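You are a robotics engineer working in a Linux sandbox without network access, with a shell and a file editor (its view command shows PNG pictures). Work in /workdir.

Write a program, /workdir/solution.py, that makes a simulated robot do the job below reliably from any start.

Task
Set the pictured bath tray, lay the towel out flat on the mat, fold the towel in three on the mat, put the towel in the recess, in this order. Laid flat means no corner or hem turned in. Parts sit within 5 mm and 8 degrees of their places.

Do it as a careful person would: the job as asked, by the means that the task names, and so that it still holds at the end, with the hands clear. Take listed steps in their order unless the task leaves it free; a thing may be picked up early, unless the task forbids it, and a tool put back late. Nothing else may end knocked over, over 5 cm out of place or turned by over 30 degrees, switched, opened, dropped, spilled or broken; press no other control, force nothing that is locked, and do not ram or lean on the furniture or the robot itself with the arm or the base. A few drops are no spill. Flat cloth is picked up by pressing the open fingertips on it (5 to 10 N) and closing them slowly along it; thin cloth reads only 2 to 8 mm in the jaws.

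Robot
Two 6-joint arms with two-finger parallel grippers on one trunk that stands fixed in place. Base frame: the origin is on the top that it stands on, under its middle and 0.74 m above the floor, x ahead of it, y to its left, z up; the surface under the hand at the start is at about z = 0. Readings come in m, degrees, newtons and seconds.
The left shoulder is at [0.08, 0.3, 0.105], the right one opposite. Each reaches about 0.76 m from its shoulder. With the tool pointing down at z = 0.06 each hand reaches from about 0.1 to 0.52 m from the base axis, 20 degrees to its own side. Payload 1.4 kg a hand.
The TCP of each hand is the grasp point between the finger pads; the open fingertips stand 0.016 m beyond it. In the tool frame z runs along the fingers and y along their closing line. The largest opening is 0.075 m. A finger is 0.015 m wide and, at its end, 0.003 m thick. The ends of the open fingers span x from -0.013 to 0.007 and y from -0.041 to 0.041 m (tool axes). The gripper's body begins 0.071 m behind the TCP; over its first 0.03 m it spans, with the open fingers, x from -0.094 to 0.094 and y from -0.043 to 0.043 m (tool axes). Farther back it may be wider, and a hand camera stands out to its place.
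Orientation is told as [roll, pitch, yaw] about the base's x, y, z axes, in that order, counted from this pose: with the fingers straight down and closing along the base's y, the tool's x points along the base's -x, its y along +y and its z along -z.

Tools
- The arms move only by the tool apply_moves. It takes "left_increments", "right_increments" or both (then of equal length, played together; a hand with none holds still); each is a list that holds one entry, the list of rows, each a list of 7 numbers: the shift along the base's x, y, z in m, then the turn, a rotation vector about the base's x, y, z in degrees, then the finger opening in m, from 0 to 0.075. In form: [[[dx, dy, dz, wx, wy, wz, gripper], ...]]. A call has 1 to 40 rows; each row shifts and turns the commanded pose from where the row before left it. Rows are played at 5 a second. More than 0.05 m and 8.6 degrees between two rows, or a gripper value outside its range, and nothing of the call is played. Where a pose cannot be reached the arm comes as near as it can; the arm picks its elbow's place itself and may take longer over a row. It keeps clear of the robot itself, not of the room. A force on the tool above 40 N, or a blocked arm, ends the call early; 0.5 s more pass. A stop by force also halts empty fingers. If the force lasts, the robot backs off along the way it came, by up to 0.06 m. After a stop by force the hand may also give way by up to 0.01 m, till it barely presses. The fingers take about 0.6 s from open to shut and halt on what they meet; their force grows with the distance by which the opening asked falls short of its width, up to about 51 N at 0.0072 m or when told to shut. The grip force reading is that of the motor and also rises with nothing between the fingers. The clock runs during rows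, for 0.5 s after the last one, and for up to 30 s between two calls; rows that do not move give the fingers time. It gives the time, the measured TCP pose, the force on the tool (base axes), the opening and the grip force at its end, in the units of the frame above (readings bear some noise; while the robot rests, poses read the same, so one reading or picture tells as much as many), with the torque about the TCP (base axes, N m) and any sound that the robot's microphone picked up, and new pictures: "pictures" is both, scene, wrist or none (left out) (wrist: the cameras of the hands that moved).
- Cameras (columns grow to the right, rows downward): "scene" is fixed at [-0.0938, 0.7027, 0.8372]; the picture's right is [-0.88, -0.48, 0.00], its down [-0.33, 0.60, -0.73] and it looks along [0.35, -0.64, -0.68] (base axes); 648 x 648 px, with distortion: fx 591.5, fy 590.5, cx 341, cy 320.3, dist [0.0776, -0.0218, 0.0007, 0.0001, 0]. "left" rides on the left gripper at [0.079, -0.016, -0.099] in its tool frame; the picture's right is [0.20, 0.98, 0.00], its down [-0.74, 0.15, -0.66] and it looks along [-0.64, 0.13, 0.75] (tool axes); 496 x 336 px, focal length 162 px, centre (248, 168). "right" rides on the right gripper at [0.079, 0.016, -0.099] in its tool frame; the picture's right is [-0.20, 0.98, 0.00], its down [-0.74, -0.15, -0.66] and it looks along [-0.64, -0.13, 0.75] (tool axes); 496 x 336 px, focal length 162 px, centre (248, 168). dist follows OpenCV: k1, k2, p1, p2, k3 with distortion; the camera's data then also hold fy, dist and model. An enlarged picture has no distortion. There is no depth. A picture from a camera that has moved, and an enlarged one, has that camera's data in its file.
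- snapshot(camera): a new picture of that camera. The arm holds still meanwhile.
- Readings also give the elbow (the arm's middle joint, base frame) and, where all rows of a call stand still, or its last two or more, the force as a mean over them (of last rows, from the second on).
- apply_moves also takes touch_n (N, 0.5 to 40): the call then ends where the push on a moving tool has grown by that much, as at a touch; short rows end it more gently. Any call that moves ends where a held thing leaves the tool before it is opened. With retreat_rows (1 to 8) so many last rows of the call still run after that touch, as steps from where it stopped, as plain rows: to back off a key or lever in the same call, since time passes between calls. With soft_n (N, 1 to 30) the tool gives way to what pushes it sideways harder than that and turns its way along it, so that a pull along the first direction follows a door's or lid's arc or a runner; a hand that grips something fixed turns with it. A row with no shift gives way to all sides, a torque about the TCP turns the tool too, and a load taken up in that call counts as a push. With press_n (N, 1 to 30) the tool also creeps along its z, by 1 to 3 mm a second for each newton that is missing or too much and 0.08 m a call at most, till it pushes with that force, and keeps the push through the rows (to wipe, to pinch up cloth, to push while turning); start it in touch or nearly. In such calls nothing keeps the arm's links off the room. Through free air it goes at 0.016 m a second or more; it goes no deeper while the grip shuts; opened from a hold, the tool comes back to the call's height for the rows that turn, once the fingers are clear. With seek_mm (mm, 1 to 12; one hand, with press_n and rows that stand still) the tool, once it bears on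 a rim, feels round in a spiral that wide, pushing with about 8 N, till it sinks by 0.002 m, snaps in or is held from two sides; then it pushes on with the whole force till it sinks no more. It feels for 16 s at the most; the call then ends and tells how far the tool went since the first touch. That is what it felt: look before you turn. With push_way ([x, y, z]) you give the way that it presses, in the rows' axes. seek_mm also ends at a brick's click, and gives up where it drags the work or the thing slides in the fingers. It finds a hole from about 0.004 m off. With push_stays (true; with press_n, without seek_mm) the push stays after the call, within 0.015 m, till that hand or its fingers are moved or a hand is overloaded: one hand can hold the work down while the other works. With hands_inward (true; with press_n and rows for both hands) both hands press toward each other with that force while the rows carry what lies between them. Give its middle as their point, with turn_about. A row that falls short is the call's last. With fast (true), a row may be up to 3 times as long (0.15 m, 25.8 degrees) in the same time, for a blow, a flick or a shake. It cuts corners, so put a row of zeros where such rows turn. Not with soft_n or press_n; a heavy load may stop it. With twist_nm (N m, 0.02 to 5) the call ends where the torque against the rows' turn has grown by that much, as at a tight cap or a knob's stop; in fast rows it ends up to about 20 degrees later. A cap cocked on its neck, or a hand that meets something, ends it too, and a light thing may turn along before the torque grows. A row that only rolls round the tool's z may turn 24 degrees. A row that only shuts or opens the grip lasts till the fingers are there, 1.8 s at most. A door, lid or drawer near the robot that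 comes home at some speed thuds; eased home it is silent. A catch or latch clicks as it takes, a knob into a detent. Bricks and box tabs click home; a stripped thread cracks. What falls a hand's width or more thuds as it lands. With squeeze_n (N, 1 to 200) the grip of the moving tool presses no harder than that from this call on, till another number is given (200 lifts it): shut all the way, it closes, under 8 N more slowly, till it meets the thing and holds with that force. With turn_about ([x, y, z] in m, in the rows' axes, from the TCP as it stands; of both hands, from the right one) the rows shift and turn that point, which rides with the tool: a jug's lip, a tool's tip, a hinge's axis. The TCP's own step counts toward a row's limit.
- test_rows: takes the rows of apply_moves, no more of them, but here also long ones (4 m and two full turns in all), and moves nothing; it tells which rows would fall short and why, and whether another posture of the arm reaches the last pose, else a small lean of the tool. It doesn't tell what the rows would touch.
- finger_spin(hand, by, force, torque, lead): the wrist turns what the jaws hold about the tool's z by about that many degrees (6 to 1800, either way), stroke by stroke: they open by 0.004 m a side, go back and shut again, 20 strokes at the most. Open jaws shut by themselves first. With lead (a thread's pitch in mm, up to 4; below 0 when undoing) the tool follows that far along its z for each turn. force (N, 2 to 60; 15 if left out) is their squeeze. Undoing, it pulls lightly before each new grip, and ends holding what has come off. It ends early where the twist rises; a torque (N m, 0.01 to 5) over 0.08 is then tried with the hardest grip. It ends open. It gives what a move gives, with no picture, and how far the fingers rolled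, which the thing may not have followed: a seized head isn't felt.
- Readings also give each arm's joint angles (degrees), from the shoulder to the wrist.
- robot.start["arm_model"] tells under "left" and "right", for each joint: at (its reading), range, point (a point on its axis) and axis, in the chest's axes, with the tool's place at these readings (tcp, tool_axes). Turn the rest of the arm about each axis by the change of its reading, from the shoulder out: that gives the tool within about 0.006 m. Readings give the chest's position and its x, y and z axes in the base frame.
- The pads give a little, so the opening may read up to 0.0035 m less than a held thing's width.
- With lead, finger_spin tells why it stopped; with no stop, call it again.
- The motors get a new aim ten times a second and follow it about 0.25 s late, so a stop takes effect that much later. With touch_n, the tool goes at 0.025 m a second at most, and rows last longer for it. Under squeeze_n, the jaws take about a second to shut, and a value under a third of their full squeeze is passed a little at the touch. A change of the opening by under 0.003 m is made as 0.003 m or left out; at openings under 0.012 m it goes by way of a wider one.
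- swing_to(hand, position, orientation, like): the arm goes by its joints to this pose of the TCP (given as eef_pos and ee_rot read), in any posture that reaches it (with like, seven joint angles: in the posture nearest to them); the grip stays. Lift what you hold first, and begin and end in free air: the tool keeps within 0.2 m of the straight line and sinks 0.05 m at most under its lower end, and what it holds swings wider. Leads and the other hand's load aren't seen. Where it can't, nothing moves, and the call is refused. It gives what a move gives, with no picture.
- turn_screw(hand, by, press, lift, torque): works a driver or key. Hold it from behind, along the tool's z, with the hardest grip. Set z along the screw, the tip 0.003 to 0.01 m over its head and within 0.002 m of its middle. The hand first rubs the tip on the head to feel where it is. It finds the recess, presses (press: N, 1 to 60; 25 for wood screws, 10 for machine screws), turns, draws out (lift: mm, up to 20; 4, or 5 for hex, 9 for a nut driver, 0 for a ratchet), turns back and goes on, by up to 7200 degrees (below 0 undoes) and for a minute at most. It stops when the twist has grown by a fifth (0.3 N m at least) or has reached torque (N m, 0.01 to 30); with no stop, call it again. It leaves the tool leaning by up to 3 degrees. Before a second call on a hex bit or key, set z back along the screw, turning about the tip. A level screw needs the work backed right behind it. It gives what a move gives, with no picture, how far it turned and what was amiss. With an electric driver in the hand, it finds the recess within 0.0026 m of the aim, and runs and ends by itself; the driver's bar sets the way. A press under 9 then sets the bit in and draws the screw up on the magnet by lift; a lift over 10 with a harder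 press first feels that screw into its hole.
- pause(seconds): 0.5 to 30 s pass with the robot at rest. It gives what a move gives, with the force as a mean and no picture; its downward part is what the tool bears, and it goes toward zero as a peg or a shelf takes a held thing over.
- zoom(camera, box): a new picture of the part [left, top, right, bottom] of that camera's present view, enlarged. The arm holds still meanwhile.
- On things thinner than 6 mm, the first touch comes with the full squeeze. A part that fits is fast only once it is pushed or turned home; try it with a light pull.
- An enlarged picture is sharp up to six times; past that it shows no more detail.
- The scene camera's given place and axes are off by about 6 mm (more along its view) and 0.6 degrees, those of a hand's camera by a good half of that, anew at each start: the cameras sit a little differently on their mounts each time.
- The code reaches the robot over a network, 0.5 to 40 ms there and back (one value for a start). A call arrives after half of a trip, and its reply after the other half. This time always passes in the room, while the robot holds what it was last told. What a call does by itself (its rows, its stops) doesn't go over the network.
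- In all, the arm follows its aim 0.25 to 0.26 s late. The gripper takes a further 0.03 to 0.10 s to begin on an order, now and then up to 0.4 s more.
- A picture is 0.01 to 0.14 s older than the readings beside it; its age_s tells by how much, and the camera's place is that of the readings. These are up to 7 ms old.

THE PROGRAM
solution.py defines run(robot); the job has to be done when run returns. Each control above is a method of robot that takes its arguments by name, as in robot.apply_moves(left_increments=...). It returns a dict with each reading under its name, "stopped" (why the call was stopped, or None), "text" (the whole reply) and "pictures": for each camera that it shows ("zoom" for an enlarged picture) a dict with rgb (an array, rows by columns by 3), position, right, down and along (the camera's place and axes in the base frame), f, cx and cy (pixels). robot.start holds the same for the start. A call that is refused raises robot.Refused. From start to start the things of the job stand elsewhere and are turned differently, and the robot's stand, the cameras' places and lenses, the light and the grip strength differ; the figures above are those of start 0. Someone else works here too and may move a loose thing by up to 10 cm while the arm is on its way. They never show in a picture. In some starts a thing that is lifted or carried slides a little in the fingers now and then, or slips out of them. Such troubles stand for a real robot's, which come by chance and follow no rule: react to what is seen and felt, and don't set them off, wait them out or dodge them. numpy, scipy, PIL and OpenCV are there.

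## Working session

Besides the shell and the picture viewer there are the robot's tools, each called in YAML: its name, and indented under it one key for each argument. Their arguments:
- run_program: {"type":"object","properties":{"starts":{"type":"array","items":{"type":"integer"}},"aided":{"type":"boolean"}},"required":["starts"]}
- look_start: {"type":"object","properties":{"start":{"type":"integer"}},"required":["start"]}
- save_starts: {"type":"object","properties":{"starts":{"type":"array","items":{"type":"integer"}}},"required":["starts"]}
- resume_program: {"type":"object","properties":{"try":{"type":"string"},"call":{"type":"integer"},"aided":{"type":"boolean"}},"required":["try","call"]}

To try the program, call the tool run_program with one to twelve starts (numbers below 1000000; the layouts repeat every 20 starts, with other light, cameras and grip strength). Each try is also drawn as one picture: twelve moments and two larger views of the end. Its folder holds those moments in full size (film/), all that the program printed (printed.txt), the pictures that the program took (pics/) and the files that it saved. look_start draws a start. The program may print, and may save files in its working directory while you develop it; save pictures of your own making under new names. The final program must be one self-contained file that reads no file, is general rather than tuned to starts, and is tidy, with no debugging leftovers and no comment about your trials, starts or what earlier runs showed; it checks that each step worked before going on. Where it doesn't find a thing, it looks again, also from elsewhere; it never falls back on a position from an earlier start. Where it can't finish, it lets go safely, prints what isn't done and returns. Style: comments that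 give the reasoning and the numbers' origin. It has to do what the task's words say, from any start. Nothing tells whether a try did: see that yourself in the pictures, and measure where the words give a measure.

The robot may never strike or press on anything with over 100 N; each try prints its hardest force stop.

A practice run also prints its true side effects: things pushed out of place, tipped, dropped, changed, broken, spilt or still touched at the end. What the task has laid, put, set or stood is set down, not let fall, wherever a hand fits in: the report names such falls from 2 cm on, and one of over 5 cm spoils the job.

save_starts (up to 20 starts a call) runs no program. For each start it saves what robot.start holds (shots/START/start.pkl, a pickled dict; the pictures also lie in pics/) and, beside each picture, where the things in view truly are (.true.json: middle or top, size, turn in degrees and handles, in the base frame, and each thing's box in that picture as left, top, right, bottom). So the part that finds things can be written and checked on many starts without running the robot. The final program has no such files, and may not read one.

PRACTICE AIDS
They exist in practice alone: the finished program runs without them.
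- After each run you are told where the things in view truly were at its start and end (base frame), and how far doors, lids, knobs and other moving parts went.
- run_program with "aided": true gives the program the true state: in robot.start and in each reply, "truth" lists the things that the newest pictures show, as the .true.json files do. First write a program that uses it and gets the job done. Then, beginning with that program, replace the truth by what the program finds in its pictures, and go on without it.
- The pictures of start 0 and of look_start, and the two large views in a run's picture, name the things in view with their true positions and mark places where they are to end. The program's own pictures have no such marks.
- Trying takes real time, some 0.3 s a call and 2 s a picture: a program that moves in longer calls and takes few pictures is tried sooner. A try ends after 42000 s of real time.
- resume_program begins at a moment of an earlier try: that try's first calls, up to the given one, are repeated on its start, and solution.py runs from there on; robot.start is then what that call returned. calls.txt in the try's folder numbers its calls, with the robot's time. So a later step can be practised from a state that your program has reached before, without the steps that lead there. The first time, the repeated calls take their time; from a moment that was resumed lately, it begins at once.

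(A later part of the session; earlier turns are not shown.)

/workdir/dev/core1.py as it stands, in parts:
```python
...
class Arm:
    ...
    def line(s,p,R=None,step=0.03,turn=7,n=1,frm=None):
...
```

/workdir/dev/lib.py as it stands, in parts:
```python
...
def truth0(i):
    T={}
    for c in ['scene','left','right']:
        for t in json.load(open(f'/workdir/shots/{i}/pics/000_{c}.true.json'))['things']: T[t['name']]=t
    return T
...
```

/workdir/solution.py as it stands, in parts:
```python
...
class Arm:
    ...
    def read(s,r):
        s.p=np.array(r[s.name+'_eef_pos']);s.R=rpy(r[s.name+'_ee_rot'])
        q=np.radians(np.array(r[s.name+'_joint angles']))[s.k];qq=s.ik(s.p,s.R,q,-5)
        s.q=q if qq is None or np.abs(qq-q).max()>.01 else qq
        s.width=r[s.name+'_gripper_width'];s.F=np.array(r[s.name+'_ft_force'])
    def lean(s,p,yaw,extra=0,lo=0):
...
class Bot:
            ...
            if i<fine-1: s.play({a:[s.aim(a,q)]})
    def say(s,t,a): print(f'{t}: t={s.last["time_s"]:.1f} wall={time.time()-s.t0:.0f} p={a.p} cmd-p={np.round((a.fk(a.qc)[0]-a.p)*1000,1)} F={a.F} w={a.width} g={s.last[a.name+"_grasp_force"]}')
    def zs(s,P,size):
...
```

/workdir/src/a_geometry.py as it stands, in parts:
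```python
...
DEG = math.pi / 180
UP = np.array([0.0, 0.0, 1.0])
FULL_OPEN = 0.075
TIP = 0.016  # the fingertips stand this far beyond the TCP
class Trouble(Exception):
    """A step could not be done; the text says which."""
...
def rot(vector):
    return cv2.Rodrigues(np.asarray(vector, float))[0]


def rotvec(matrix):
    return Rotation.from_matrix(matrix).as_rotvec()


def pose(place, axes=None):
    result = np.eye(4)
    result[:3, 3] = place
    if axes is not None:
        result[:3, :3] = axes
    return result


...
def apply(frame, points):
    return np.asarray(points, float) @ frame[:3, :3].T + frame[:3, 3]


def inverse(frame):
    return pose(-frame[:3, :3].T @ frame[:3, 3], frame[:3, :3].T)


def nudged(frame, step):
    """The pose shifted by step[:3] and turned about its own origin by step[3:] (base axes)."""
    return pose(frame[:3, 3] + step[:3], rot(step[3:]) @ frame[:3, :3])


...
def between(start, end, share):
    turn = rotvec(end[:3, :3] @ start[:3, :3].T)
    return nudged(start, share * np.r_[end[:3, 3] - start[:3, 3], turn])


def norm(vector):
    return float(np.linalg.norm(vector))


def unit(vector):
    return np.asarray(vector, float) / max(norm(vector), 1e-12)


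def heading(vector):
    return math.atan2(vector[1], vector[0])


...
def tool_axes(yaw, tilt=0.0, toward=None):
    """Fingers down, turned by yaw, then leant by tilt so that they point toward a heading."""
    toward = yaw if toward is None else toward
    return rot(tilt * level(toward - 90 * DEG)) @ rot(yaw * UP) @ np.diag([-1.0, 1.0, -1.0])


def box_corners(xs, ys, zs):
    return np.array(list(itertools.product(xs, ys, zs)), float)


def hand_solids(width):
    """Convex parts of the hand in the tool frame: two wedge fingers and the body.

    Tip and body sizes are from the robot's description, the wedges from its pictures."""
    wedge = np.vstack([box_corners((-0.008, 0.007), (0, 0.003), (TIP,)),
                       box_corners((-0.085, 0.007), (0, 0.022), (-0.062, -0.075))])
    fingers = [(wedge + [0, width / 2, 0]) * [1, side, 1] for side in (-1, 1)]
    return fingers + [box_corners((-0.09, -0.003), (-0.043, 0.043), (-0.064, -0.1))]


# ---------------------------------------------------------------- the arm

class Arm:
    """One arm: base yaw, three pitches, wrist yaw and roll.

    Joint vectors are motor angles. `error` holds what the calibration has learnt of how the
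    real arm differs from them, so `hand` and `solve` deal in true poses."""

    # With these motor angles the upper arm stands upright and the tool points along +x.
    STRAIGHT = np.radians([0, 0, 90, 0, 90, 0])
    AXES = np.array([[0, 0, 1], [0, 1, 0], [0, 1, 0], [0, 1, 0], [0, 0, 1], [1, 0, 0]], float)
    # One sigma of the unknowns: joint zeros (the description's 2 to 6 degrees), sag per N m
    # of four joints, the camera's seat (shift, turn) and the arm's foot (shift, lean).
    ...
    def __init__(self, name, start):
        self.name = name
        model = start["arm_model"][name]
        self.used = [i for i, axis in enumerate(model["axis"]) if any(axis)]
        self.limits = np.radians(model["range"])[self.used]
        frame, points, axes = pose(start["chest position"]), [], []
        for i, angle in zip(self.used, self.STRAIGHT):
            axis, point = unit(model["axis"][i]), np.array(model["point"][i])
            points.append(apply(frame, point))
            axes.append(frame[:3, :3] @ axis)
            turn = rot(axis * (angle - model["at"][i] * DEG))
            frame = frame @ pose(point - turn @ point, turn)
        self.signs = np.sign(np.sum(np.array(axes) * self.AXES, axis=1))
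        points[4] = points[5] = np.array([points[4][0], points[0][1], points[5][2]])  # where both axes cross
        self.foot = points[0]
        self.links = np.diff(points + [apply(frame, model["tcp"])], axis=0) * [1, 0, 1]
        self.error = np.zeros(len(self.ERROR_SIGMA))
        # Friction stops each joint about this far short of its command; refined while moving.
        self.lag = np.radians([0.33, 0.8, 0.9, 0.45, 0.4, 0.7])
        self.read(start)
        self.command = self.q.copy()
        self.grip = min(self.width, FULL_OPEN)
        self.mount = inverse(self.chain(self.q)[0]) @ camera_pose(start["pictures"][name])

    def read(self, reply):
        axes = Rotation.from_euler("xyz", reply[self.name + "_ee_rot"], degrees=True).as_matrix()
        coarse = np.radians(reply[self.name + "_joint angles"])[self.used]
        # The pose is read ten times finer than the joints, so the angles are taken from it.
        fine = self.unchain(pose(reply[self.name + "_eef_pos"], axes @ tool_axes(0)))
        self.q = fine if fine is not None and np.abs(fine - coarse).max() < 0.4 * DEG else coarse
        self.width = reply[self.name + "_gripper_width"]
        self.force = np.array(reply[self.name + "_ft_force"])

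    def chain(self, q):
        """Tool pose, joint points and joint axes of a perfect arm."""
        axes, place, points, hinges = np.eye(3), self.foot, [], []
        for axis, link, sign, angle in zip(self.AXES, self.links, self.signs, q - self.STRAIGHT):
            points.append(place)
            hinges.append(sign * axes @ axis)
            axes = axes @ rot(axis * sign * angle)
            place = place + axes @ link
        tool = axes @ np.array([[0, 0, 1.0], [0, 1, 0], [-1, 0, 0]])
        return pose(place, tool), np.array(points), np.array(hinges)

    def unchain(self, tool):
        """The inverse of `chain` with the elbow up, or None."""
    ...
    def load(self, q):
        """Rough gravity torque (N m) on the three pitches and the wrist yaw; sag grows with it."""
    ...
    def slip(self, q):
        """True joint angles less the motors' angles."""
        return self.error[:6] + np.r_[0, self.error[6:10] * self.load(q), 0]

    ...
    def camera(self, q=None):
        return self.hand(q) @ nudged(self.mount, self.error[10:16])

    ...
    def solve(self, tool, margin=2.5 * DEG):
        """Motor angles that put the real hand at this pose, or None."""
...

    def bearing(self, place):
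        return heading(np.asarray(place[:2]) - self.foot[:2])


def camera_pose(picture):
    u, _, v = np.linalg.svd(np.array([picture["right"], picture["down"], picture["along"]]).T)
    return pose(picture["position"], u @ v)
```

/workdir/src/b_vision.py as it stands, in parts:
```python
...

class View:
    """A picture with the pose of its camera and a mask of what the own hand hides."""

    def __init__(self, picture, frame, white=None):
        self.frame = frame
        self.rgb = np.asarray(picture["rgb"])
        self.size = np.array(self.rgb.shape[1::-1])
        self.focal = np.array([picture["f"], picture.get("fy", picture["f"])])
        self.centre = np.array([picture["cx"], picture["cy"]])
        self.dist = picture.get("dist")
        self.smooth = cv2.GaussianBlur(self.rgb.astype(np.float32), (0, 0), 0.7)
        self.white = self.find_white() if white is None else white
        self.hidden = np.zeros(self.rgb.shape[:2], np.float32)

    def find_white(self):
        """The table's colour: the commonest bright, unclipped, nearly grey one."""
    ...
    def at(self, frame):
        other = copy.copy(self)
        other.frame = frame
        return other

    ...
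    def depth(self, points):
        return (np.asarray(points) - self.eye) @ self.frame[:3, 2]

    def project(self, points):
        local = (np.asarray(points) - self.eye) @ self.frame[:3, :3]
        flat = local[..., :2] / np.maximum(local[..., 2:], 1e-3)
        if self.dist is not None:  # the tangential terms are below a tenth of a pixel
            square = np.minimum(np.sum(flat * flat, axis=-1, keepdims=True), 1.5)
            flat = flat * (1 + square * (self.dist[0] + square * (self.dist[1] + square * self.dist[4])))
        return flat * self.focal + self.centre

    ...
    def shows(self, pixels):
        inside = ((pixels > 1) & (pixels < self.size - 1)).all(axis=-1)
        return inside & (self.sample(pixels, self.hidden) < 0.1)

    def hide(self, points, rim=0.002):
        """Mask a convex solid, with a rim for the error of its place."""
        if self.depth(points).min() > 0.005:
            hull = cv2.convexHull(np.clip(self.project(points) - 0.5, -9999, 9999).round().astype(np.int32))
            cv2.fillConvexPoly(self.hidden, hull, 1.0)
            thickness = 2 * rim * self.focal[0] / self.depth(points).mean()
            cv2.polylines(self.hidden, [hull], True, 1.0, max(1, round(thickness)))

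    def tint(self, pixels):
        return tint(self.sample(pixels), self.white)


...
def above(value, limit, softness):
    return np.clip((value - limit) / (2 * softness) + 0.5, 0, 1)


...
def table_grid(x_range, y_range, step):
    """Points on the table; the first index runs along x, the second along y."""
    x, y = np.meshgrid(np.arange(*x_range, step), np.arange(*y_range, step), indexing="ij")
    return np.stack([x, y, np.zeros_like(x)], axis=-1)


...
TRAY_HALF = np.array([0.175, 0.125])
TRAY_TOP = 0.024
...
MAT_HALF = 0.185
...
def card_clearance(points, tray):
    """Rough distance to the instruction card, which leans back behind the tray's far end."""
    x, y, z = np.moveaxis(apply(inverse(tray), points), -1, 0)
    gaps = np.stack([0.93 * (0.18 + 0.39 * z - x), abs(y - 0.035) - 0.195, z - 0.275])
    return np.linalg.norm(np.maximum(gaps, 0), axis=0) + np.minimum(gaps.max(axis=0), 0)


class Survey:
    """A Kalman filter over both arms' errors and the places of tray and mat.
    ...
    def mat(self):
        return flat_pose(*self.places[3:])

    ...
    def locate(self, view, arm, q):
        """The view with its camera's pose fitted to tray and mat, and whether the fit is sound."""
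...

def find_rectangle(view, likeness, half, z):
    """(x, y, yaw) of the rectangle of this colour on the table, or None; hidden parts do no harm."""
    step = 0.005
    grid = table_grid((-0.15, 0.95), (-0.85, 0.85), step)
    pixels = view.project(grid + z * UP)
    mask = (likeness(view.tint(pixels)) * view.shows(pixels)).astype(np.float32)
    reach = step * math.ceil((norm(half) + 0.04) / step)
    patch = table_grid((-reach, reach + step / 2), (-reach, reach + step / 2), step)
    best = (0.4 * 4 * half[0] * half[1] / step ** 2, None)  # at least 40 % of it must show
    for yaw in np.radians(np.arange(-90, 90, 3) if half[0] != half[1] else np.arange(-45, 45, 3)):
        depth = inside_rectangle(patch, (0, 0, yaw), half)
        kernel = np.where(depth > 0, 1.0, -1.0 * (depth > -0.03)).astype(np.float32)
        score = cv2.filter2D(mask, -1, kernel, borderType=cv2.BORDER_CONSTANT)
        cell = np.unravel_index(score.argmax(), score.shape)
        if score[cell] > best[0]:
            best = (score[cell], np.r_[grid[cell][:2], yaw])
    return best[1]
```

```bash
cd /workdir; python3 - <<'E'
import re
p='src/a_geometry.py';s=open(p).read()
s=s.replace('''    return fingers + [box_corners((-0.09, -0.003), (-0.043, 0.043), (-0.064, -0.1))]

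''','''    return fingers + [box_corners((-0.09, -0.003), (-0.043, 0.043), (-0.064, -0.1))]


def hand_skin():
    """Points about 1 cm apart on these solids with shut fingers, and the side each opens to."""
    points = [(x, side * y, TIP - 0.078 * share, side) for share in np.linspace(0, 1, 9)
              for x in np.linspace(-0.008 - 0.077 * share, 0.007, 2 + round(7 * share))
              for y in (0, 0.003 + 0.019 * share) for side in (-1, 1)]
    points += itertools.product(np.linspace(-0.09, -0.003, 7), np.linspace(-0.043, 0.043, 7), (-0.064, -0.095), [0])
    return np.array(points)


HAND_SKIN = hand_skin()

''')
s=s.replace('''    def bearing(self, place):
        return heading(np.asarray(place[:2]) - self.foot[:2])
''','''    def bearing(self, place):
        return heading(np.asarray(place[:2]) - self.foot[:2])

    def links_as_balls(self, q):
        """Balls (x, y, z, radius) round the camera with its stalk, the motors and the links."""
        tool, joints, hinges = self.chain(q + self.slip(q))
        eye = self.mount[:3, 3]
        local = [[*(eye + [0.003, 0, -0.004]), 0.019], [*(eye * [0.65, 1, 1.08]), 0.012],
                 [*(eye * [0.3, 1, 1.08]), 0.012], [-0.044, 0, -0.125, 0.04]]
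        balls = [[*apply(tool, ball[:3]), ball[3]] for ball in local]
        balls += [[*joints[4], 0.04], [*(joints[4] + 0.06 * self.signs[4] * hinges[4]), 0.037]]
        for a, b in zip(joints[:3], joints[1:4]):
            balls += [[*(a + share * (b - a)), 0.048] for share in (0.25, 0.5, 0.75, 1)]
        return np.array(balls)

    def outline(self, q, width):
        """The whole arm as balls; those on the hand's skin are points."""
        skin = apply(self.hand(q), HAND_SKIN[:, :3] + HAND_SKIN[:, 3:] * [0, width / 2, 0])
        return np.vstack([np.column_stack([skin, np.zeros(len(skin))]), self.links_as_balls(q)])

    def bulk(self, q):
        """The whole arm as a few balls."""
        hand = apply(self.hand(q), [[-0.005, 0, -0.01], [-0.045, 0, -0.075]])
        return np.vstack([np.column_stack([hand, [0.045, 0.068]]), self.links_as_balls(q)])

    def aims(self, path):
        """Commands for a path of postures: each joint is sent past its aim by its friction's lag."""
        place, commands = self.q, [self.command]
        for q in path:
            moves = abs(q - place) > 0.06 * DEG
            commands.append(np.where(moves, q + self.lag * np.sign(q - place), commands[-1]))
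            place = np.where(moves, q, place)
        return commands

    def rows(self, commands, grips):
        tools = [self.chain(q)[0] for q in commands]
        return [[*(b[:3, 3] - a[:3, 3]), *(rotvec(b[:3, :3] @ a[:3, :3].T) / DEG), grip]
                for a, b, grip in zip(tools, tools[1:], grips)]
''')
open(p,'w').write(s)
p='src/b_vision.py';s=open(p).read()
s=s.replace('''    def tint(self, pixels):
''','''    def hide_balls(self, balls):
        for *centre, radius in balls:
            if self.depth(centre) > 1.3 * radius:
                self.hide(centre + radius * BALL)

    def tint(self, pixels):
''')
s=s.replace('''class View:
''','''BALL = np.array([unit(way) for way in itertools.product((-1, 0, 1), repeat=3) if any(way)])


class View:
''')
s=s.replace('''def find_rectangle(view, likeness, half, z):
    """(x, y, yaw) of the rectangle of this colour on the table, or None; hidden parts do no harm."""
    step = 0.005
    grid = table_grid((-0.15, 0.95), (-0.85, 0.85), step)
    pixels = view.project(grid + z * UP)
    mask = (likeness(view.tint(pixels)) * view.shows(pixels)).astype(np.float32)
''','''def find_rectangle(views, likeness, half, z):
    """(x, y, yaw) of the rectangle of this colour within reach, or None; hidden parts do no harm."""
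    step = 0.005
    grid = table_grid((0.0, 0.7), (-0.75, 0.75), step)
    votes, voters = 0.0, 1e-6
    for view in views:
        pixels = view.project(grid + z * UP)
        colours = view.tint(pixels)
        # Dark things (motors, the wall) say nothing of what lies behind them.
        voting = view.shows(pixels) & (view.depth(grid) > 0.02) & (colours[..., 2] > -1.1)
        votes, voters = votes + voting * likeness(colours), voters + voting
    mask = np.minimum(2 * votes / voters, 1).astype(np.float32)
''')
open(p,'w').write(s)
E
cat > src/c_motion.py <<'E'
# ---------------------------------------------------------------- keeping clear

def solid_distance(gaps):
    """Signed distance to a solid from the gaps to its pairs of faces (last axis)."""
    return np.linalg.norm(np.maximum(gaps, 0), axis=-1) + np.minimum(gaps.max(axis=-1), 0)


def ball_gaps(balls, others):
    return np.linalg.norm(balls[:, None, :3] - others[:, :3], axis=2) - others[:, 3] - balls[:, 3:]


class Room:
    """What the arms must keep clear of."""

    def __init__(self, survey):
        self.survey = survey
        self.things = {}  # the tray's parts by name, as far as they have been found
        self.strangers = np.zeros((0, 4))  # balls round whatever else stands about

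    def clearance(self, balls, but=(), table=True):
        """The least gap between the balls and the room, leaving out the things named."""
        points, tray = balls[:, :3], self.survey.tray
        local = apply(inverse(tray), points)
        # The wall stands 0.41 m behind the tray's middle; the camera post rises between the arms.
        gaps = [card_clearance(points, tray), 0.41 - local[:, 0],
                np.hypot(np.maximum(points[:, 0] - 0.05, 0), points[:, 1]) - 0.05]
        if table:
            gaps.append(points[:, 2])
        if "tray" not in but:
            gaps.append(solid_distance(abs(local) - np.r_[TRAY_HALF, TRAY_TOP]))
        gaps += [thing.distance(points) for name, thing in self.things.items() if name not in but]
        least = (np.min(gaps, axis=0) - balls[:, 3]).min()
        low = balls[points[:, 2] - balls[:, 3] < 0.15]
        if len(self.strangers) and len(low):
            least = min(least, ball_gaps(low, self.strangers).min())
        return float(least)


# ---------------------------------------------------------------- moving and looking

def paced(curves, step=0.035, turn=5.5 * DEG):
    """Paths of equal length along curves {arm: share -> posture}, easing in and out.

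    The default steps leave room under a row's limits (0.05 m, 8.6 degrees) for the joints' lag."""
    def posture(curve, share):
        q = curve(share)
        if q is None:
            raise Trouble("a pose on the way is out of reach")
        return q

    shares, costs = np.linspace(0, 1, 13), np.full(12, 1e-6)
    for arm, curve in curves.items():
        tools = [arm.chain(posture(curve, share))[0] for share in shares]
        costs = np.maximum(costs, [max(norm(b[:3, 3] - a[:3, 3]) / step, norm(rotvec(b[:3, :3] @ a[:3, :3].T)) / turn)
                                   for a, b in zip(tools, tools[1:])])
    count = math.ceil(costs.sum() + (1.5 if costs.sum() > 0.3 else 0))
    rows = np.arange(count) + 0.5
    speeds = np.minimum(1, np.minimum(rows / 1.2, (count - rows) / 1.8))
    shares = np.interp(np.cumsum(speeds) / speeds.sum(), np.r_[0, np.cumsum(costs)] / costs.sum(), shares)
    return {arm: [posture(curve, share) for share in shares] for arm, curve in curves.items()}


def straight(arm, goal, start=None):
    """The curve that takes the hand along a straight line."""
    start = arm.hand() if start is None else start
    return lambda share: arm.solve(between(start, goal, share), margin=0.0)


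def by_joints(start, goal):
    return lambda share: start + share * (goal - start)


class Rig:
    """Both arms with their cameras, and what is known of the room."""

    def __init__(self, robot):
        self.robot = robot
        self.arms = self.left, self.right = [Arm(name, robot.start) for name in ("left", "right")]
        self.survey = self.room = None
        self.whites = {arm: [] for arm in self.arms}
        self.lookouts = {arm: self.list_lookouts(arm) for arm in self.arms}

    def other(self, arm):
        return self.left if arm is self.right else self.right

    def play(self, paths, grips=None, rest=0, **options):
        """Run paths {arm: postures}, with openings {arm: one a row}; returns why it stopped, or None."""
        grips = {arm: list((grips or {}).get(arm, [arm.grip])) for arm in paths}
        count = max(len(rows) for rows in [*paths.values(), *grips.values()]) + rest
        commands = {arm: arm.aims(path) for arm, path in paths.items()}
        for arm in paths:
            commands[arm] += commands[arm][-1:] * (count + 1 - len(commands[arm]))
            grips[arm] += grips[arm][-1:] * (count - len(grips[arm]))
        for first in range(0, count, 40):
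            rows = {arm: arm.rows(commands[arm][first:first + 41], grips[arm][first:first + 40]) for arm in paths}
            before = {arm: arm.q for arm in paths}
            reply = self.robot.apply_moves(
                **{arm.name + "_increments": [np.array(rows[arm]).tolist()] for arm in paths}, **options)
            for arm in self.arms:
                arm.read(reply)
            for arm in paths:
                arm.grip = rows[arm][-1][6]
                arm.anchor(before[arm], None if reply["stopped"] or "press_n" in options
                           else commands[arm][first:first + 41])
            if reply["stopped"]:
                return reply["stopped"]
        return None

    def move(self, paths, grips=None, rest=0, **options):
        """As `play`, for moves that nothing should stop."""
        stopped = self.play(paths, grips, rest, **options)
        if stopped:
            raise Trouble(f"a move was {stopped}")

    def set_grip(self, widths, rest=0, **options):
        self.move({arm: [] for arm in widths}, {arm: [width] for arm, width in widths.items()}, rest, **options)

    def slide(self, goals, step=0.035, rest=0):
        """Take the hands {arm: pose} there along straight lines."""
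        self.move(paced({arm: straight(arm, goal) for arm, goal in goals.items()}, step), rest=rest)

    def settle(self, goals, within=0.001):
        """Work off what friction has left of the way to the poses."""
        for _ in range(3):
            off = {arm: arm.solve(goal, margin=0.0) for arm, goal in goals.items()
                   if norm(arm.hand()[:3, 3] - goal[:3, 3]) > within}
            off = {arm: by_joints(arm.q, q) for arm, q in off.items() if q is not None}
            if off:
                self.move(paced(off), rest=1)

    def gap(self, arm, q, width=None, load=None, **options):
        """The arm's clearance in a posture; `load` are balls that ride with the tool."""
        balls = arm.outline(q, arm.width if width is None else width)
        if load is not None:
            balls = np.vstack([balls, np.column_stack([apply(arm.hand(q), load[:, :3]), load[:, 3]])])
        other = self.other(arm)
        return min(self.room.clearance(balls, **options), ball_gaps(balls, other.bulk(other.q)).min())

    def route(self, arm, goal, **options):
        """Postures to pass on the way to a goal, and the least clearance on that way."""
        def leaning_back(q, angle):  # raises the hand and draws it in
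            return q - [0, angle * DEG, 0, 0, 0, 0]

        # Near its ends a way cannot be clearer than the ends themselves.
        ends = [self.gap(arm, q, **options) for q in (arm.q, goal)]
        best = (-math.inf, None)
        for up, down in ((0, 0), (0, 12), (12, 0), (15, 15), (30, 30), (45, 45)):
            stops = [arm.q] + [leaning_back(arm.q, up)] * (up > 0) + [leaning_back(goal, down)] * (down > 0) + [goal]
            way = [a + share * (b - a) for a, b in zip(stops, stops[1:])
                   for share in np.linspace(0, 1, 2 + int(abs(b - a).max() / (4 * DEG)))]
            least = min(self.gap(arm, q, **options) for q in way)
            if least > best[0]:
                best = (least, stops)
            if least > min(0.025, min(ends) - 0.003):
                break
        return best[1], best[0] - min(0.0, *ends)

    def travel(self, arm, goal, grip=None, rest=0, **options):
        """Go to a posture through free air."""
        stops, least = self.route(arm, goal, width=max(arm.width, grip or 0), **options)
        if least < -0.003:
            raise Trouble(f"the {arm.name} arm has no clear way")
        path = [q for a, b in zip(stops, stops[1:]) for q in paced({arm: by_joints(a, b)})[arm]]
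        self.move({arm: path}, None if grip is None else {arm: [grip]}, rest)

    def view(self, arm, picture, white=None):
        """A hand camera's picture, with both arms masked out."""
        view = View(picture, arm.camera(), white)
        for solid in hand_solids(arm.width):
            view.hide(apply(arm.hand(), solid))
        other = self.other(arm)
        view.hide_balls(np.vstack([other.bulk(other.q), arm.links_as_balls(arm.q)[6:]]))
        return view

    def look(self, arm):
        """A picture from where the hand is; if it shows tray or mat, it also feeds the calibration."""
        reply = self.robot.snapshot(camera=arm.name)
        arm.read(reply)
        view = self.view(arm, reply["pictures"][arm.name])
        self.whites[arm].append(view.white)
        view.white = np.median(self.whites[arm], axis=0)
        if self.survey:
            view, view.fitted = self.survey.locate(view, arm, arm.q)
        return view

    def look_closer(self, arm, view, points):
        """An enlargement of the part of the last picture that holds these points."""
        pixels = view.project(points)
        low, high = pixels.min(axis=0), pixels.max(axis=0)
        size = view.size * np.clip(((high - low) / view.size).max(), 1 / 5, 1)
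        corner = np.clip((low + high - size) / 2, 0, view.size - size)
        reply = self.robot.zoom(camera=arm.name, box=[int(edge) for edge in (*corner, *(corner + size))])
        return self.view(arm, reply["pictures"]["zoom"], view.white).at(view.frame)

    @staticmethod
    def list_lookouts(arm):
        """Postures with the hand above everything on the table, and their cameras' poses."""
        grid = itertools.product([0], (-25, -10, 5, 20, 35, 50), (40, 58, 76, 94, 112), (30, 55, 80),
                                 (40, 65, 90, 115, 140), (-110, -75, -40, 0, 40, 75, 110))
        postures = np.radians(list(grid))
        tools = np.array([arm.chain(q)[0] for q in postures])
        cameras = tools @ arm.mount
        keep = (np.minimum(tools[:, 2, 3], cameras[:, 2, 3]) > 0.145) & (cameras[:, 2, 2] < -0.3)
        return postures[keep], cameras[keep]

    def lookout(self, arm, points, distance, elevation, earlier=()):
        """The posture that best shows the points: from about this distance and elevation,
        from other sides than the earlier views, and without a long way to go."""
        postures, cameras = self.lookouts[arm]
        blank = View({"rgb": np.zeros((336, 496, 3)), "f": 162, "cx": 248, "cy": 168}, arm.mount, np.ones(3))
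        for solid in hand_solids(FULL_OPEN):
            blank.hide(solid, 0.006)
        blank = blank.at(np.eye(4))
        options, scores = [], []
        for swing in arm.bearing(points.mean(axis=0)) + np.radians(np.arange(-60, 61, 15)):
            frames = pose(arm.foot, rot(swing * UP)) @ pose(-arm.foot) @ cameras
            sights = points - frames[:, None, :3, 3]
            ranges = np.linalg.norm(sights, axis=2)
            pixels = blank.project(sights @ frames[:, :3, :3])
            worth = blank.shows(pixels) * above(np.minimum(pixels, blank.size - pixels).min(axis=2), 14, 8)
            worth *= np.exp(-((np.arcsin(-sights[..., 2] / ranges) - elevation) / (40 * DEG)) ** 2
                            - (np.log(ranges / distance) / 0.8) ** 2)
            for view in earlier:
                old = (points - view.eye) / np.linalg.norm(points - view.eye, axis=1, keepdims=True)
                parallax = np.linalg.norm(sights / ranges[..., None] - old, axis=2)
                worth *= np.where(view.shows(view.project(points)), np.clip(parallax / 0.7, 0.1, 0.8), 1)
            options.append(postures + [arm.signs[0] * swing, 0, 0, 0, 0, 0])
            scores.append(worth.mean(axis=1) * np.exp(-0.12 * abs(options[-1] - arm.q).max(axis=1)))
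        options = np.vstack(options)
        for q in options[np.argsort(-np.concatenate(scores))[:400]]:
            if self.room is None:
                return q
            rays = points + np.linspace(0.1, 1, 10)[:, None, None] * (arm.camera(q)[:3, 3] - points)
            blocked = (card_clearance(rays, self.survey.tray) < 0).any(axis=0)
            if self.gap(arm, q, FULL_OPEN) > 0.035 and blocked.mean() < 0.15:
                return q
        raise Trouble(f"the {arm.name} arm has no place to look from")

    def look_at(self, arm, points, distance, elevation, earlier=()):
        self.travel(arm, self.lookout(arm, points, distance, elevation, earlier), rest=1)
        return self.look(arm)


E
python3 - <<'E'
p='/workdir/src/a_geometry.py';s=open(p).read()
s=s.replace('''    def rows(self, commands, grips):
''','''    def anchor(self, before, commands):
        """Infer the standing command from where the joints came to rest, as it cannot be read.

        A joint that was last sent one way lags on that side; without known commands (after
        a stop or a press) its own movement tells the side."""
        if commands is None:
            side = np.where(abs(self.q - before) > 0.15 * DEG, np.sign(self.q - before), 0)
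        else:
            side = np.zeros(6)
            for step in np.diff(commands, axis=0):
                side = np.where(step != 0, np.sign(step), side)
        self.command = self.q + np.where(side != 0, side * self.lag, np.clip(self.command - before, -self.lag, self.lag))

    def rows(self, commands, grips):
''')
s=s.replace("        # Friction stops each joint about this far short of its command; refined while moving.\n","        # Friction stops each joint about this far short of its command.\n")
open(p,'w').write(s)
p='/workdir/src/b_vision.py';s=open(p).read()
s=s.replace('''        self.hidden = np.zeros(self.rgb.shape[:2], np.float32)
''','''        self.hidden = np.zeros(self.rgb.shape[:2], np.float32)
        self.fitted = False  # whether tray or mat have confirmed the pose
''')
s=s.replace('''    return np.linalg.norm(np.maximum(gaps, 0), axis=0) + np.minimum(gaps.max(axis=0), 0)
''','''    return solid_distance(gaps)
''').replace('''    gaps = np.stack([0.93 * (0.18 + 0.39 * z - x), abs(y - 0.035) - 0.195, z - 0.275])
''','''    gaps = np.stack([0.93 * (0.18 + 0.39 * z - x), abs(y - 0.035) - 0.195, z - 0.275], axis=-1)
''')
open(p,'w').write(s)
p='/workdir/src/c_motion.py';s=open(p).read()
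f='''def solid_distance(gaps):
    """Signed distance to a solid from the gaps to its pairs of faces (last axis)."""
    return np.linalg.norm(np.maximum(gaps, 0), axis=-1) + np.minimum(gaps.max(axis=-1), 0)


'''
s=s.replace(f,'');open(p,'w').write(s)
p='/workdir/src/a_geometry.py';s=open(p).read()
s=s.replace('def hand_solids(width):',f+'def hand_solids(width):');open(p,'w').write(s)
E
cat > dev/t1.py <<'E'
from lib import *
class FR: pass
for i in range(20):
    s=start(i);r=FR();r.start=s;t0=time.process_time();rig=Rig(r);t1=time.process_time()
    sc=s['pictures']['scene'];views=[View(sc,camera_pose(sc))]+[rig.view(a,s['pictures'][a.name]) for a in rig.arms]
    tray=find_rectangle(views,like_wood,TRAY_HALF,TRAY_TOP);mat=find_rectangle(views,like_mat,np.array([MAT_HALF]*2),0)
    T=truth0(i);rec=np.array(T['recess']['top'][:2])
    if tray is None or mat is None: print(i,tray,mat,[v.white for v in views]);continue
    S=Survey(rig.arms,tray,mat);out=''
    for a,v in zip(rig.arms,views[1:]):
        v=v.at(a.camera());w,ok=S.locate(v,a,a.q);out+=f' {ok} {np.degrees(rotvec(w.frame[:3,:3]@v.frame[:3,:3].T)).round(1)} w{v.white.round()}'
    print(i,((tray[:2]-rec+[0,.049])*1000).round(),round(tray[2]/DEG),((mat[:2]-rec-[.005,.271])*1000).round(),round(mat[2]/DEG),out,round(t1-t0,2),round(time.process_time()-t1,2),len(rig.lookouts[rig.left][0]))
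E
cd dev; python3 t1.py
```

```text
0 [-15.   0.] 0 [10.  0.] 0  True [ 2.1 -0.9 -0.4] w[226. 222. 193.] True [1.7 1.  3.3] w[189. 177. 149.] 0.45 0.57 796
1 [-20. -20.] 0 [  0. -20.] 0  True [-2.4  1.3 -0.8] w[183. 169. 142.] True [ 0.2 -0.4 -2.2] w[159. 147. 122.] 0.49 0.62 794
2 [-10.  35.] 0 [10.  5.] -3  True [ 0.6 -0.2 -0.7] w[192. 191. 173.] True [ 1.5 -0.7  0.4] w[165. 163. 139.] 0.49 0.65 792
3 [-20.  30.] 0 [-5.  5.] -3  True [-0.1  0.2 -0.5] w[177. 167. 143.] True [ 2.5  1.1 -1.7] w[181. 175. 146.] 0.49 0.62 795
4 [-5. 15.] 0 [-5. 10.] 0  True [ 0.4 -0.3  1.4] w[204. 185. 153.] True [ 0.  -1.7 -0.6] w[171. 164. 139.] 0.5 0.62 798
5 [-5. 30.] 0 [-5.  5.] -3  True [ 0.1 -0.7 -1.2] w[224. 217. 186.] True [ 2.7 -0.   3. ] w[167. 160. 129.] 0.5 0.62 794
6 [10.  0.] 0 [10. 10.] 0  True [-1.  -0.6 -0.1] w[207. 198. 177.] True [ 0.2 -1.5 -0.9] w[170. 170. 149.] 0.5 0.64 797
7 [0. 0.] 3 [15.  5.] 0  True [ 0.8 -1.  -0.5] w[214. 210. 179.] True [1.1 0.2 1.9] w[197. 190. 159.] 0.5 0.6 794
8 [10. 10.] 0 [ 15. -10.] 0  True [ 0.9 -1.5  2. ] w[157. 143. 114.] True [-0.6  0.3  2.2] w[198. 179. 150.] 0.5 0.59 794
9 [-25.  20.] -9 [-5. 20.] 0  True [0.7 0.4 2.2] w[184. 170. 142.] True [ 0.2  2.9 -2.8] w[164. 153. 128.] 0.46 0.58 796
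10 [-20.  35.] -3 [-5. 20.] 0  True [ 2.  -0.3  2. ] w[159. 155. 139.] True [ 3.8 -1.1 -2.7] w[183. 175. 144.] 0.45 0.53 794
11 [-25.  50.] 0 [-10.  20.] -3  True [ 1.1 -0.1  0.2] w[193. 179. 150.] True [ 2.  -0.4  0.1] w[189. 175. 146.] 0.46 0.56 794
12 [-15.   5.] 3 [ 5. 10.] 0  True [-1.4 -0.4 -1.6] w[139. 133. 117.] True [-0.4 -2.1  1.4] w[176. 172. 150.] 0.46 0.56 796
13 [ 5. 25.] 0 [10.  0.] 0  True [ 1.2 -0.4 -1.2] w[160. 152. 121.] True [ 1.8 -2.9 -1.6] w[179. 166. 133.] 0.49 0.61 796
14 [ 0. 15.] -6 [5. 5.] 0  True [-0.3 -0.3  2.4] w[161. 156. 140.] True [ 1.8  1.  -1.8] w[171. 160. 139.] 0.5 0.59 798
15 [25.  0.] -27 [15. 15.] 0  True [ 0.1 -1.8 -1.7] w[193. 188. 164.] False [0. 0. 0.] w[189. 172. 144.] 0.5 0.62 797
16 [5. 5.] 0 [15.  5.] 0  True [ 1.6  0.  -0.4] w[205. 195. 167.] True [-1.7 -1.1 -1. ] w[163. 159. 136.] 0.5 0.66 796
17 [ 0. -5.] 3 [10. -5.] 0  False [0. 0. 0.] w[180. 175. 150.] True [ 1.7 -0.7  0.2] w[165. 162. 142.] 0.51 0.62 796
18 [-5. 40.] 0 [25. 15.] 0  True [ 0.8 -1.3 -2.5] w[187. 180. 160.] True [ 2.1 -3.7  0.3] w[174. 162. 141.] 0.5 0.65 796
19 [15. 15.] 0 [20.  0.] 0  True [-0.8 -0.7  0.9] w[195. 186. 168.] True [ 2.6  0.6 -1.4] w[169. 158. 130.] 0.49 0.61 797
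```

```bash
cd /workdir/dev; cat > t2.py <<'E'
from lib import *
class FR: pass
s=start(0);r=FR();r.start=s;rig=Rig(r)
for arm,yr in((rig.right,(-.36,.2)),(rig.left,(-.2,.3))):
    pts=table_grid((.17,.56),yr,.06).reshape(-1,3)
    P,C=rig.lookouts[arm];keep=P[:,1]<6*DEG;rig.lookouts[arm]=(P[keep],C[keep])
    for d,e in((.4,70),(.45,60),(.5,80)):
        q=rig.lookout(arm,pts,d,e*DEG);print(arm.name,np.degrees(q).round(),arm.hand(q)[:3,3],arm.camera(q)[:3,3],arm.camera(q)[:3,2])
print(rig.left.signs)
E
python3 t2.py
```

```text
right [  66.    5.   76.   80.  115. -110.] [ 0.304 -0.018  0.274] [ 0.319 -0.058  0.396] [-0.156  0.314 -0.937]
right [  51.  -10.   76.   80.  115. -110.] [ 0.334 -0.134  0.356] [ 0.319 -0.199  0.465] [ 0.078  0.526 -0.847]
right [  51.  -10.   76.   80.  115. -110.] [ 0.334 -0.134  0.356] [ 0.319 -0.199  0.465] [ 0.078  0.526 -0.847]
left [ -3. -10. 112.  55.  40.  75.] [0.342 0.16  0.232] [0.288 0.182 0.346] [ 0.428 -0.134 -0.894]
left [ 42. -10.  76.  80.  65.  40.] [0.193 0.052 0.324] [0.103 0.112 0.394] [ 0.725 -0.452 -0.52 ]
left [ 12. -10.  76.  80.  65. 110.] [0.333 0.132 0.356] [0.299 0.119 0.479] [ 0.262  0.136 -0.955]
[-1.  1.  1.  1.  1. -1.]
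```

```bash
cd /workdir; cat >> src/c_motion.py <<'E'
# The cameras look down from 0.47 m in these postures (degrees), with the hands above the card.
OVERVIEW = {"left": (12, -10, 76, 80, 65, 110), "right": (45, -10, 76, 80, 115, -110)}


def find_workplace(rig):
    """Find tray and mat, and calibrate both arms against them."""
    rig.move(paced({arm: by_joints(arm.q, arm.q - np.radians([0, 25, 0, 0, 0, 0])) for arm in rig.arms}))
    views = []
    for outward_turn in (0, 30, 60):
        goals = {arm: np.radians(OVERVIEW[arm.name]) - [outward_turn * DEG, 0, 0, 0, 0, 0] for arm in rig.arms}
        rig.move(paced({arm: by_joints(arm.q, q) for arm, q in goals.items()}), rest=1)
        scene = rig.robot.snapshot(camera="scene")["pictures"]["scene"]
        views += [View(scene, camera_pose(scene))] + [rig.look(arm) for arm in rig.arms]
        tray = find_rectangle(views, like_wood, TRAY_HALF, TRAY_TOP)
        mat = find_rectangle(views, like_mat, np.full(2, MAT_HALF), 0.0)
        if tray is None or mat is None:
            continue
        survey = Survey(rig.arms, tray, mat)
        if any([survey.locate(view.at(arm.camera()), arm, arm.q)[1] for arm, view in zip(rig.arms, views[-2:])]):
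            rig.survey, rig.room = survey, Room(survey)
            return
    raise Trouble("tray and mat were not found")


def calibrate(rig, arm, points):
    """Look at points on tray or mat from three sides in working postures."""
    views = []
    for _ in range(6):
        views.append(rig.look_at(arm, points, 0.22, 55 * DEG, views))
        if sum(view.fitted for view in views) == 3:
            return
    raise Trouble(f"the {arm.name} camera does not recognise tray or mat")


E
cat > dev/rec.py <<'E'
# ---------------- dev harness
import pickle,time,traceback
np.set_printoptions(precision=3,suppress=True,linewidth=170)
LOG=[];TRUTH={};NOTES=[];T0=time.time();CLOCK=[0.0]
class Rec:
    def __init__(s,r):
        s.r=r;s.start=r.start;s.Refused=r.Refused;s.n=0
        s.keep('start',{},r.start)
    def keep(s,name,kw,rep):
        for t in rep.get('truth') or []: TRUTH[t['name']]=dict(t,seen=len(LOG))
        CLOCK[0]=rep.get('time_s',CLOCK[0])
        d={k:v for k,v in rep.items() if k!='pictures'}
        d['pictures']={c:dict(p,rgb=cv2.imencode('.png',np.asarray(p['rgb'])[...,::-1])[1].tobytes()) for c,p in (rep.get('pictures') or {}).items()}
        LOG.append((name,kw,d,time.time()-T0))
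    def __getattr__(s,name):
        def call(**kw):
            rep=getattr(s.r,name)(**kw);s.keep(name,kw,rep);return rep
        return call
def note(*a):
    line=f'[{len(LOG)-1} {CLOCK[0]:.0f}s] '+' '.join(str(x) for x in a);NOTES.append(line)
def save_log(extra=None):
    pickle.dump(dict(log=LOG,extra=extra),open('log.pkl','wb'));open('notes.txt','w').write('\n'.join(NOTES)+'\n')
def layout(robot):
    p=np.r_[robot.start['left_eef_pos'],robot.start['right_eef_pos'],robot.start['pictures']['scene']['position']]
    return int(np.argmin(np.abs(np.array(KEYS)-p).sum(axis=1)))
E
cat > dev/fake.py <<'E'
from lib import *
class Refused(Exception): pass
class Fake:
    """kinematic stand-in: checks row limits and reach"""
    Refused=Refused
    def __init__(s,i):
        s.start=start(i);s.start['truth']=list(truth0(i).values());s.arms={h:Arm(h,s.start) for h in('left','right')};s.t=0
        s.cmd={h:a.chain(a.q)[0] for h,a in s.arms.items()}
    def reply(s,stop=None):
        r=dict(stopped=stop,text='',time_s=s.t,pictures={},truth=s.start['truth'])
        for h,a in s.arms.items():
            T=a.chain(a.q)[0];r[h+'_eef_pos']=T[:3,3];r[h+'_ee_rot']=Rotation.from_matrix(T[:3,:3]@tool_axes(0).T).as_euler('xyz',degrees=True)
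            r[h+'_joint angles']=np.insert(np.degrees(a.q),2,0);r[h+'_gripper_width']=a.width;r[h+'_ft_force']=[0,0,0];r[h+'_grasp_force']=0
        return r
    def apply_moves(s,**kw):
        n=0
        for h,a in s.arms.items():
            for row in kw.get(h+'_increments',[[]])[0]:
                row=np.array(row)
                if norm(row[:3])>.05 or norm(row[3:6])>8.6 or not 0<=row[6]<=.075: raise Refused(f'row {row}')
                s.cmd[h]=nudged(s.cmd[h],np.r_[row[:3],row[3:6]*DEG]);q=a.unchain(s.cmd[h])
                if q is None or (q<a.limits[:,0]).any() or (q>a.limits[:,1]).any(): print('UNREACHABLE',h,q if q is None else np.degrees(q));return s.reply('falls short')
                a.q=np.clip(a.q,q-a.lag,q+a.lag);a.width=max(row[6],.004)
            n=max(n,len(kw.get(h+'_increments',[[]])[0]))
        assert 1<=n<=40
        s.t+=.5+.2*n;return s.reply()
    def snapshot(s,camera):
        r=s.reply();r['pictures']={camera:s.start['pictures'][camera]};return r
    def zoom(s,camera,box):
        r=s.reply();r['pictures']={'zoom':s.start['pictures'][camera]};return r
    def pause(s,seconds): s.t+=seconds;return s.reply()
E
cat >> dev/lib.py <<'E'
def load(run):
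    d=pickle.load(open(glob.glob(f'/workdir/runs/{run}*/log.pkl')[0] if not run.endswith('pkl') else run,'rb'))
    return d['log'],d['extra']
def unpack(rep):
    rep=dict(rep);rep['pictures']={c:dict(p,rgb=cv2.imdecode(np.frombuffer(p['rgb'],np.uint8),1)[...,::-1].copy()) for c,p in rep['pictures'].items()};return rep
E
cat > dev/build.py <<'E'
import sys,glob,pickle,numpy as np
src=''.join(open(f).read() for f in sorted(glob.glob('/workdir/src/*.py'))).rstrip()+'\n'
if len(sys.argv)>1:
    K=[]
    for i in range(20):
        s=pickle.load(open(f'/workdir/shots/{i}/start.pkl','rb'));K.append(np.r_[s['left_eef_pos'],s['right_eef_pos'],s['pictures']['scene']['position']].round(3).tolist())
    src+=f'KEYS={K}\n'+open('/workdir/dev/rec.py').read()+''.join(open(f).read() for f in sys.argv[1:])
open('/workdir/solution.py','w').write(src);compile(src,'s','exec');print(len(src.split('\n')),'lines')
E
cat > dev/e3.py <<'E'
def run(robot):
    lay=layout(robot);robot=Rec(robot)
    try:
        rig=Rig(robot);L,R=rig.arms
        find_workplace(rig);note('places',rig.survey.places)
        calibrate(rig,R,apply(rig.survey.tray,table_grid((-.15,.16),(-.1,.11),.1).reshape(-1,3)));note('R',np.degrees(R.error[:6]),R.error[10:13]*1000)
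        area=apply(rig.survey.tray,table_grid((-.3,.31),(-.38,-.1),.065).reshape(-1,3));views=[]
        for k in range(4):
            views.append(rig.look_at(R,area,.35,60*DEG,views));note('items',views[-1].fitted,np.degrees(R.q),views[-1].eye)
        for n in('mouthwash bottle','cotton bud tub','tub lid','soap dish','soap bar'):
            if n in TRUTH and lay%2==0:
                c=np.array(TRUTH[n]['centre']);v=rig.look_at(R,c[None],.2,35*DEG);rig.look_closer(R,v,c+.06*BALL);note(n,v.fitted)
        calibrate(rig,L,apply(rig.survey.mat,table_grid((-.18,.19),(-.25,.0),.09).reshape(-1,3)));note('L',np.degrees(L.error[:6]),L.error[10:13]*1000)
        c=np.array(TRUTH['towel']['centre'])*[1,1,0];area=c+table_grid((-.14,.15),(-.14,.15),.07).reshape(-1,3);views=[]
        for k in range(2):
            views.append(rig.look_at(L,area,.35,85*DEG,views));rig.look_closer(L,views[-1],area);note('towel',views[-1].fitted,np.degrees(L.q),views[-1].eye)
        note('places',rig.survey.places)
    except Exception: note(traceback.format_exc());print(traceback.format_exc()[-300:])
    save_log()
E
python3 dev/build.py dev/e3.py
```

```text
1010 lines
```

run_program:
  starts: [0,15]
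  aided: true

```text
start 0: the program ran to its end; ended at 9 s after 4 calls; force stops 0; side effects: none; picture: runs/005_start0/film.png
truly, at the start (base frame, m): bath oil bottle middle [0.486, -0.422, 0.044], turned 71.0 degrees; lotion bottle middle [0.479, -0.539, 0.044], turned 110.0 degrees; mouthwash bottle middle [0.41, -0.431, 0.044], turned 14.0 degrees; cotton bud tub middle [0.387, -0.51, 0.038], turned 107.0 degrees; tub lid middle [0.23, -0.553, 0.009], turned -86.0 degrees; soap dish middle [0.301, -0.441, 0.009], turned -3.0 degrees; soap bar middle [0.212, -0.411, 0.011], turned -128.0 degrees; towel middle [0.372, 0.429, 0.024], its own corners [[0.447, 0.475, 0.004], [0.431, 0.344, 0.003], [0.263, 0.344, 0.003], [0.409, 0.511, 0.007]], 26% lying open; mat top [0.36, 0.085, 0.0], turned -90.0 degrees; recess top [0.355, -0.186, 0.006], turned -90.0 degrees; shampoo miniature middle [0.339, -0.614, 0.039], turned -44.0 degrees; soap carton middle [0.22, -0.684, 0.01], turned -87.0 degrees; comb carton middle [0.284, -0.66, 0.009], turned -84.0 degrees; face wipes pack middle [0.23, -0.8, 0.009], turned -90.0 degrees; toothbrush carton middle [0.402, -0.702, 0.01], turned -75.0 degrees; toothbrush carton middle [0.358, -0.785, 0.01], turned -80.0 degrees
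truly, at the end (base frame, m): bath oil bottle middle [0.486, -0.422, 0.044], turned 71.0 degrees; lotion bottle middle [0.479, -0.539, 0.044], turned 110.0 degrees; mouthwash bottle middle [0.41, -0.431, 0.044], turned 14.0 degrees; cotton bud tub middle [0.387, -0.51, 0.038], turned 107.0 degrees; tub lid middle [0.23, -0.553, 0.009], turned -86.0 degrees; soap dish middle [0.301, -0.441, 0.009], turned -3.0 degrees; soap bar middle [0.212, -0.411, 0.011], turned -128.0 degrees; towel middle [0.372, 0.429, 0.024], its own corners [[0.447, 0.475, 0.004], [0.431, 0.344, 0.003], [0.263, 0.344, 0.003], [0.409, 0.511, 0.007]], 26% lying open; mat top [0.36, 0.085, 0.0], turned -90.0 degrees; recess top [0.355, -0.186, 0.006], turned -90.0 degrees; bath tray middle [0.355, -0.235, 0.012], turned -90.0 degrees; bath tray leaflet middle [0.635, -0.2, 0.133], turned -90.0 degrees; light switch rocker middle [0.735, 0.2, 0.403], turned to 7.0 degrees (shut -7.0, open 7.0)
truly, parts that move: light switch rocker turns from -7 (shut) to 7 (open) degrees: 7 at the start, 7 to 7 on the way, 7 at the end
e "solution.py", line 867, in look
    arm.read(reply)
    ~~~~~~~~^^^^^^^
  File "solution.py", line 164, in read
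    axes = Rotation.from_euler("xyz", reply[self.name + "_ee_rot"], degrees=True).as_matrix()
                                      ~~~~~^^^^^^^^^^^^^^^^^^^^^^^
KeyError: 'left_ee_rot'

start 15: the program ran to its end; ended at 9 s after 4 calls; force stops 0; side effects: none; picture: runs/005_start15/film.png
truly, at the start (base frame, m): bath oil bottle middle [0.483, -0.306, 0.044], turned -38.0 degrees; lotion bottle middle [0.383, -0.316, 0.044], turned -175.0 degrees; mouthwash bottle middle [0.639, -0.388, 0.044], turned -69.0 degrees; cotton bud tub middle [0.548, -0.432, 0.038], turned 21.0 degrees; tub lid middle [0.24, -0.436, 0.009], turned -160.0 degrees; soap dish middle [0.247, -0.335, 0.009], turned -137.0 degrees; soap bar middle [0.123, -0.488, 0.011], turned -1.0 degrees; towel middle [0.371, 0.553, 0.02], its own corners [[0.459, 0.61, 0.003], [0.433, 0.485, 0.003], [0.349, 0.411, 0.021], [0.378, 0.67, 0.003]], 29% lying open; mat top [0.36, 0.185, 0.0], turned -90.0 degrees; recess top [0.355, -0.086, 0.006], turned -90.0 degrees; shampoo miniature middle [0.339, -0.514, 0.039], turned -44.0 degrees; comb carton middle [0.284, -0.56, 0.009], turned -84.0 degrees; soap carton middle [0.22, -0.584, 0.01], turned -87.0 degrees; toothbrush carton middle [0.402, -0.602, 0.01], turned -75.0 degrees; face wipes pack middle [0.485, -0.532, 0.009], turned 0.0 degrees; toothbrush carton middle [0.358, -0.685, 0.01], turned -80.0 degrees
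truly, at the end (base frame, m): bath oil bottle middle [0.483, -0.306, 0.044], turned -38.0 degrees; lotion bottle middle [0.383, -0.316, 0.044], turned -175.0 degrees; mouthwash bottle middle [0.639, -0.388, 0.044], turned -69.0 degrees; cotton bud tub middle [0.548, -0.432, 0.038], turned 21.0 degrees; tub lid middle [0.24, -0.436, 0.009], turned -160.0 degrees; soap dish middle [0.247, -0.335, 0.009], turned -137.0 degrees; soap bar middle [0.123, -0.488, 0.011], turned -1.0 degrees; towel middle [0.371, 0.553, 0.02], its own corners [[0.459, 0.61, 0.003], [0.433, 0.485, 0.003], [0.349, 0.411, 0.021], [0.378, 0.67, 0.003]], 29% lying open; mat top [0.36, 0.185, 0.0], turned -90.0 degrees; recess top [0.355, -0.086, 0.006], turned -90.0 degrees; bath tray middle [0.355, -0.135, 0.012], turned -90.0 degrees; bath tray leaflet middle [0.635, -0.1, 0.133], turned -90.0 degrees; light switch rocker middle [0.735, 0.3, 0.403], turned to 7.0 degrees (shut -7.0, open 7.0)
truly, parts that move: light switch rocker turns from -7 (shut) to 7 (open) degrees: 7 at the start, 7 to 7 on the way, 7 at the end
e "solution.py", line 867, in look
    arm.read(reply)
    ~~~~~~~~^^^^^^^
  File "solution.py", line 164, in read
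    axes = Rotation.from_euler("xyz", reply[self.name + "_ee_rot"], degrees=True).as_matrix()
                                      ~~~~~^^^^^^^^^^^^^^^^^^^^^^^
KeyError: 'left_ee_rot'
```

```bash
cd /workdir; python3 - <<'E'
p='/workdir/src/c_motion.py';s=open(p).read()
s=s.replace('''        reply = self.robot.snapshot(camera=arm.name)
        arm.read(reply)
        view = self.view(arm, reply["pictures"][arm.name])
''','''        picture = self.robot.snapshot(camera=arm.name)["pictures"][arm.name]
        arm.read_pose(camera_pose(picture) @ inverse(arm.mount), arm.q)  # the arm may have crept on
        view = self.view(arm, picture)
''')
open(p,'w').write(s)
p='/workdir/src/a_geometry.py';s=open(p).read()
a=s.index('        coarse = np.radians(reply[self.name');b=s.index('    def chain(self, q):')
s=s[:a]+'''        self.read_pose(pose(reply[self.name + "_eef_pos"], axes @ tool_axes(0)),
                       np.radians(reply[self.name + "_joint angles"])[self.used])
        self.width = reply[self.name + "_gripper_width"]

    def read_pose(self, tool, rough):
        """Poses are read ten times finer than the joints, so the angles are taken from them."""
        fine = self.unchain(tool)
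        self.q = fine if fine is not None and np.abs(fine - rough).max() < 2 * DEG else rough

'''+s[b:]
open(p,'w').write(s)
E
python3 dev/build.py dev/e3.py
```

```text
1012 lines
```

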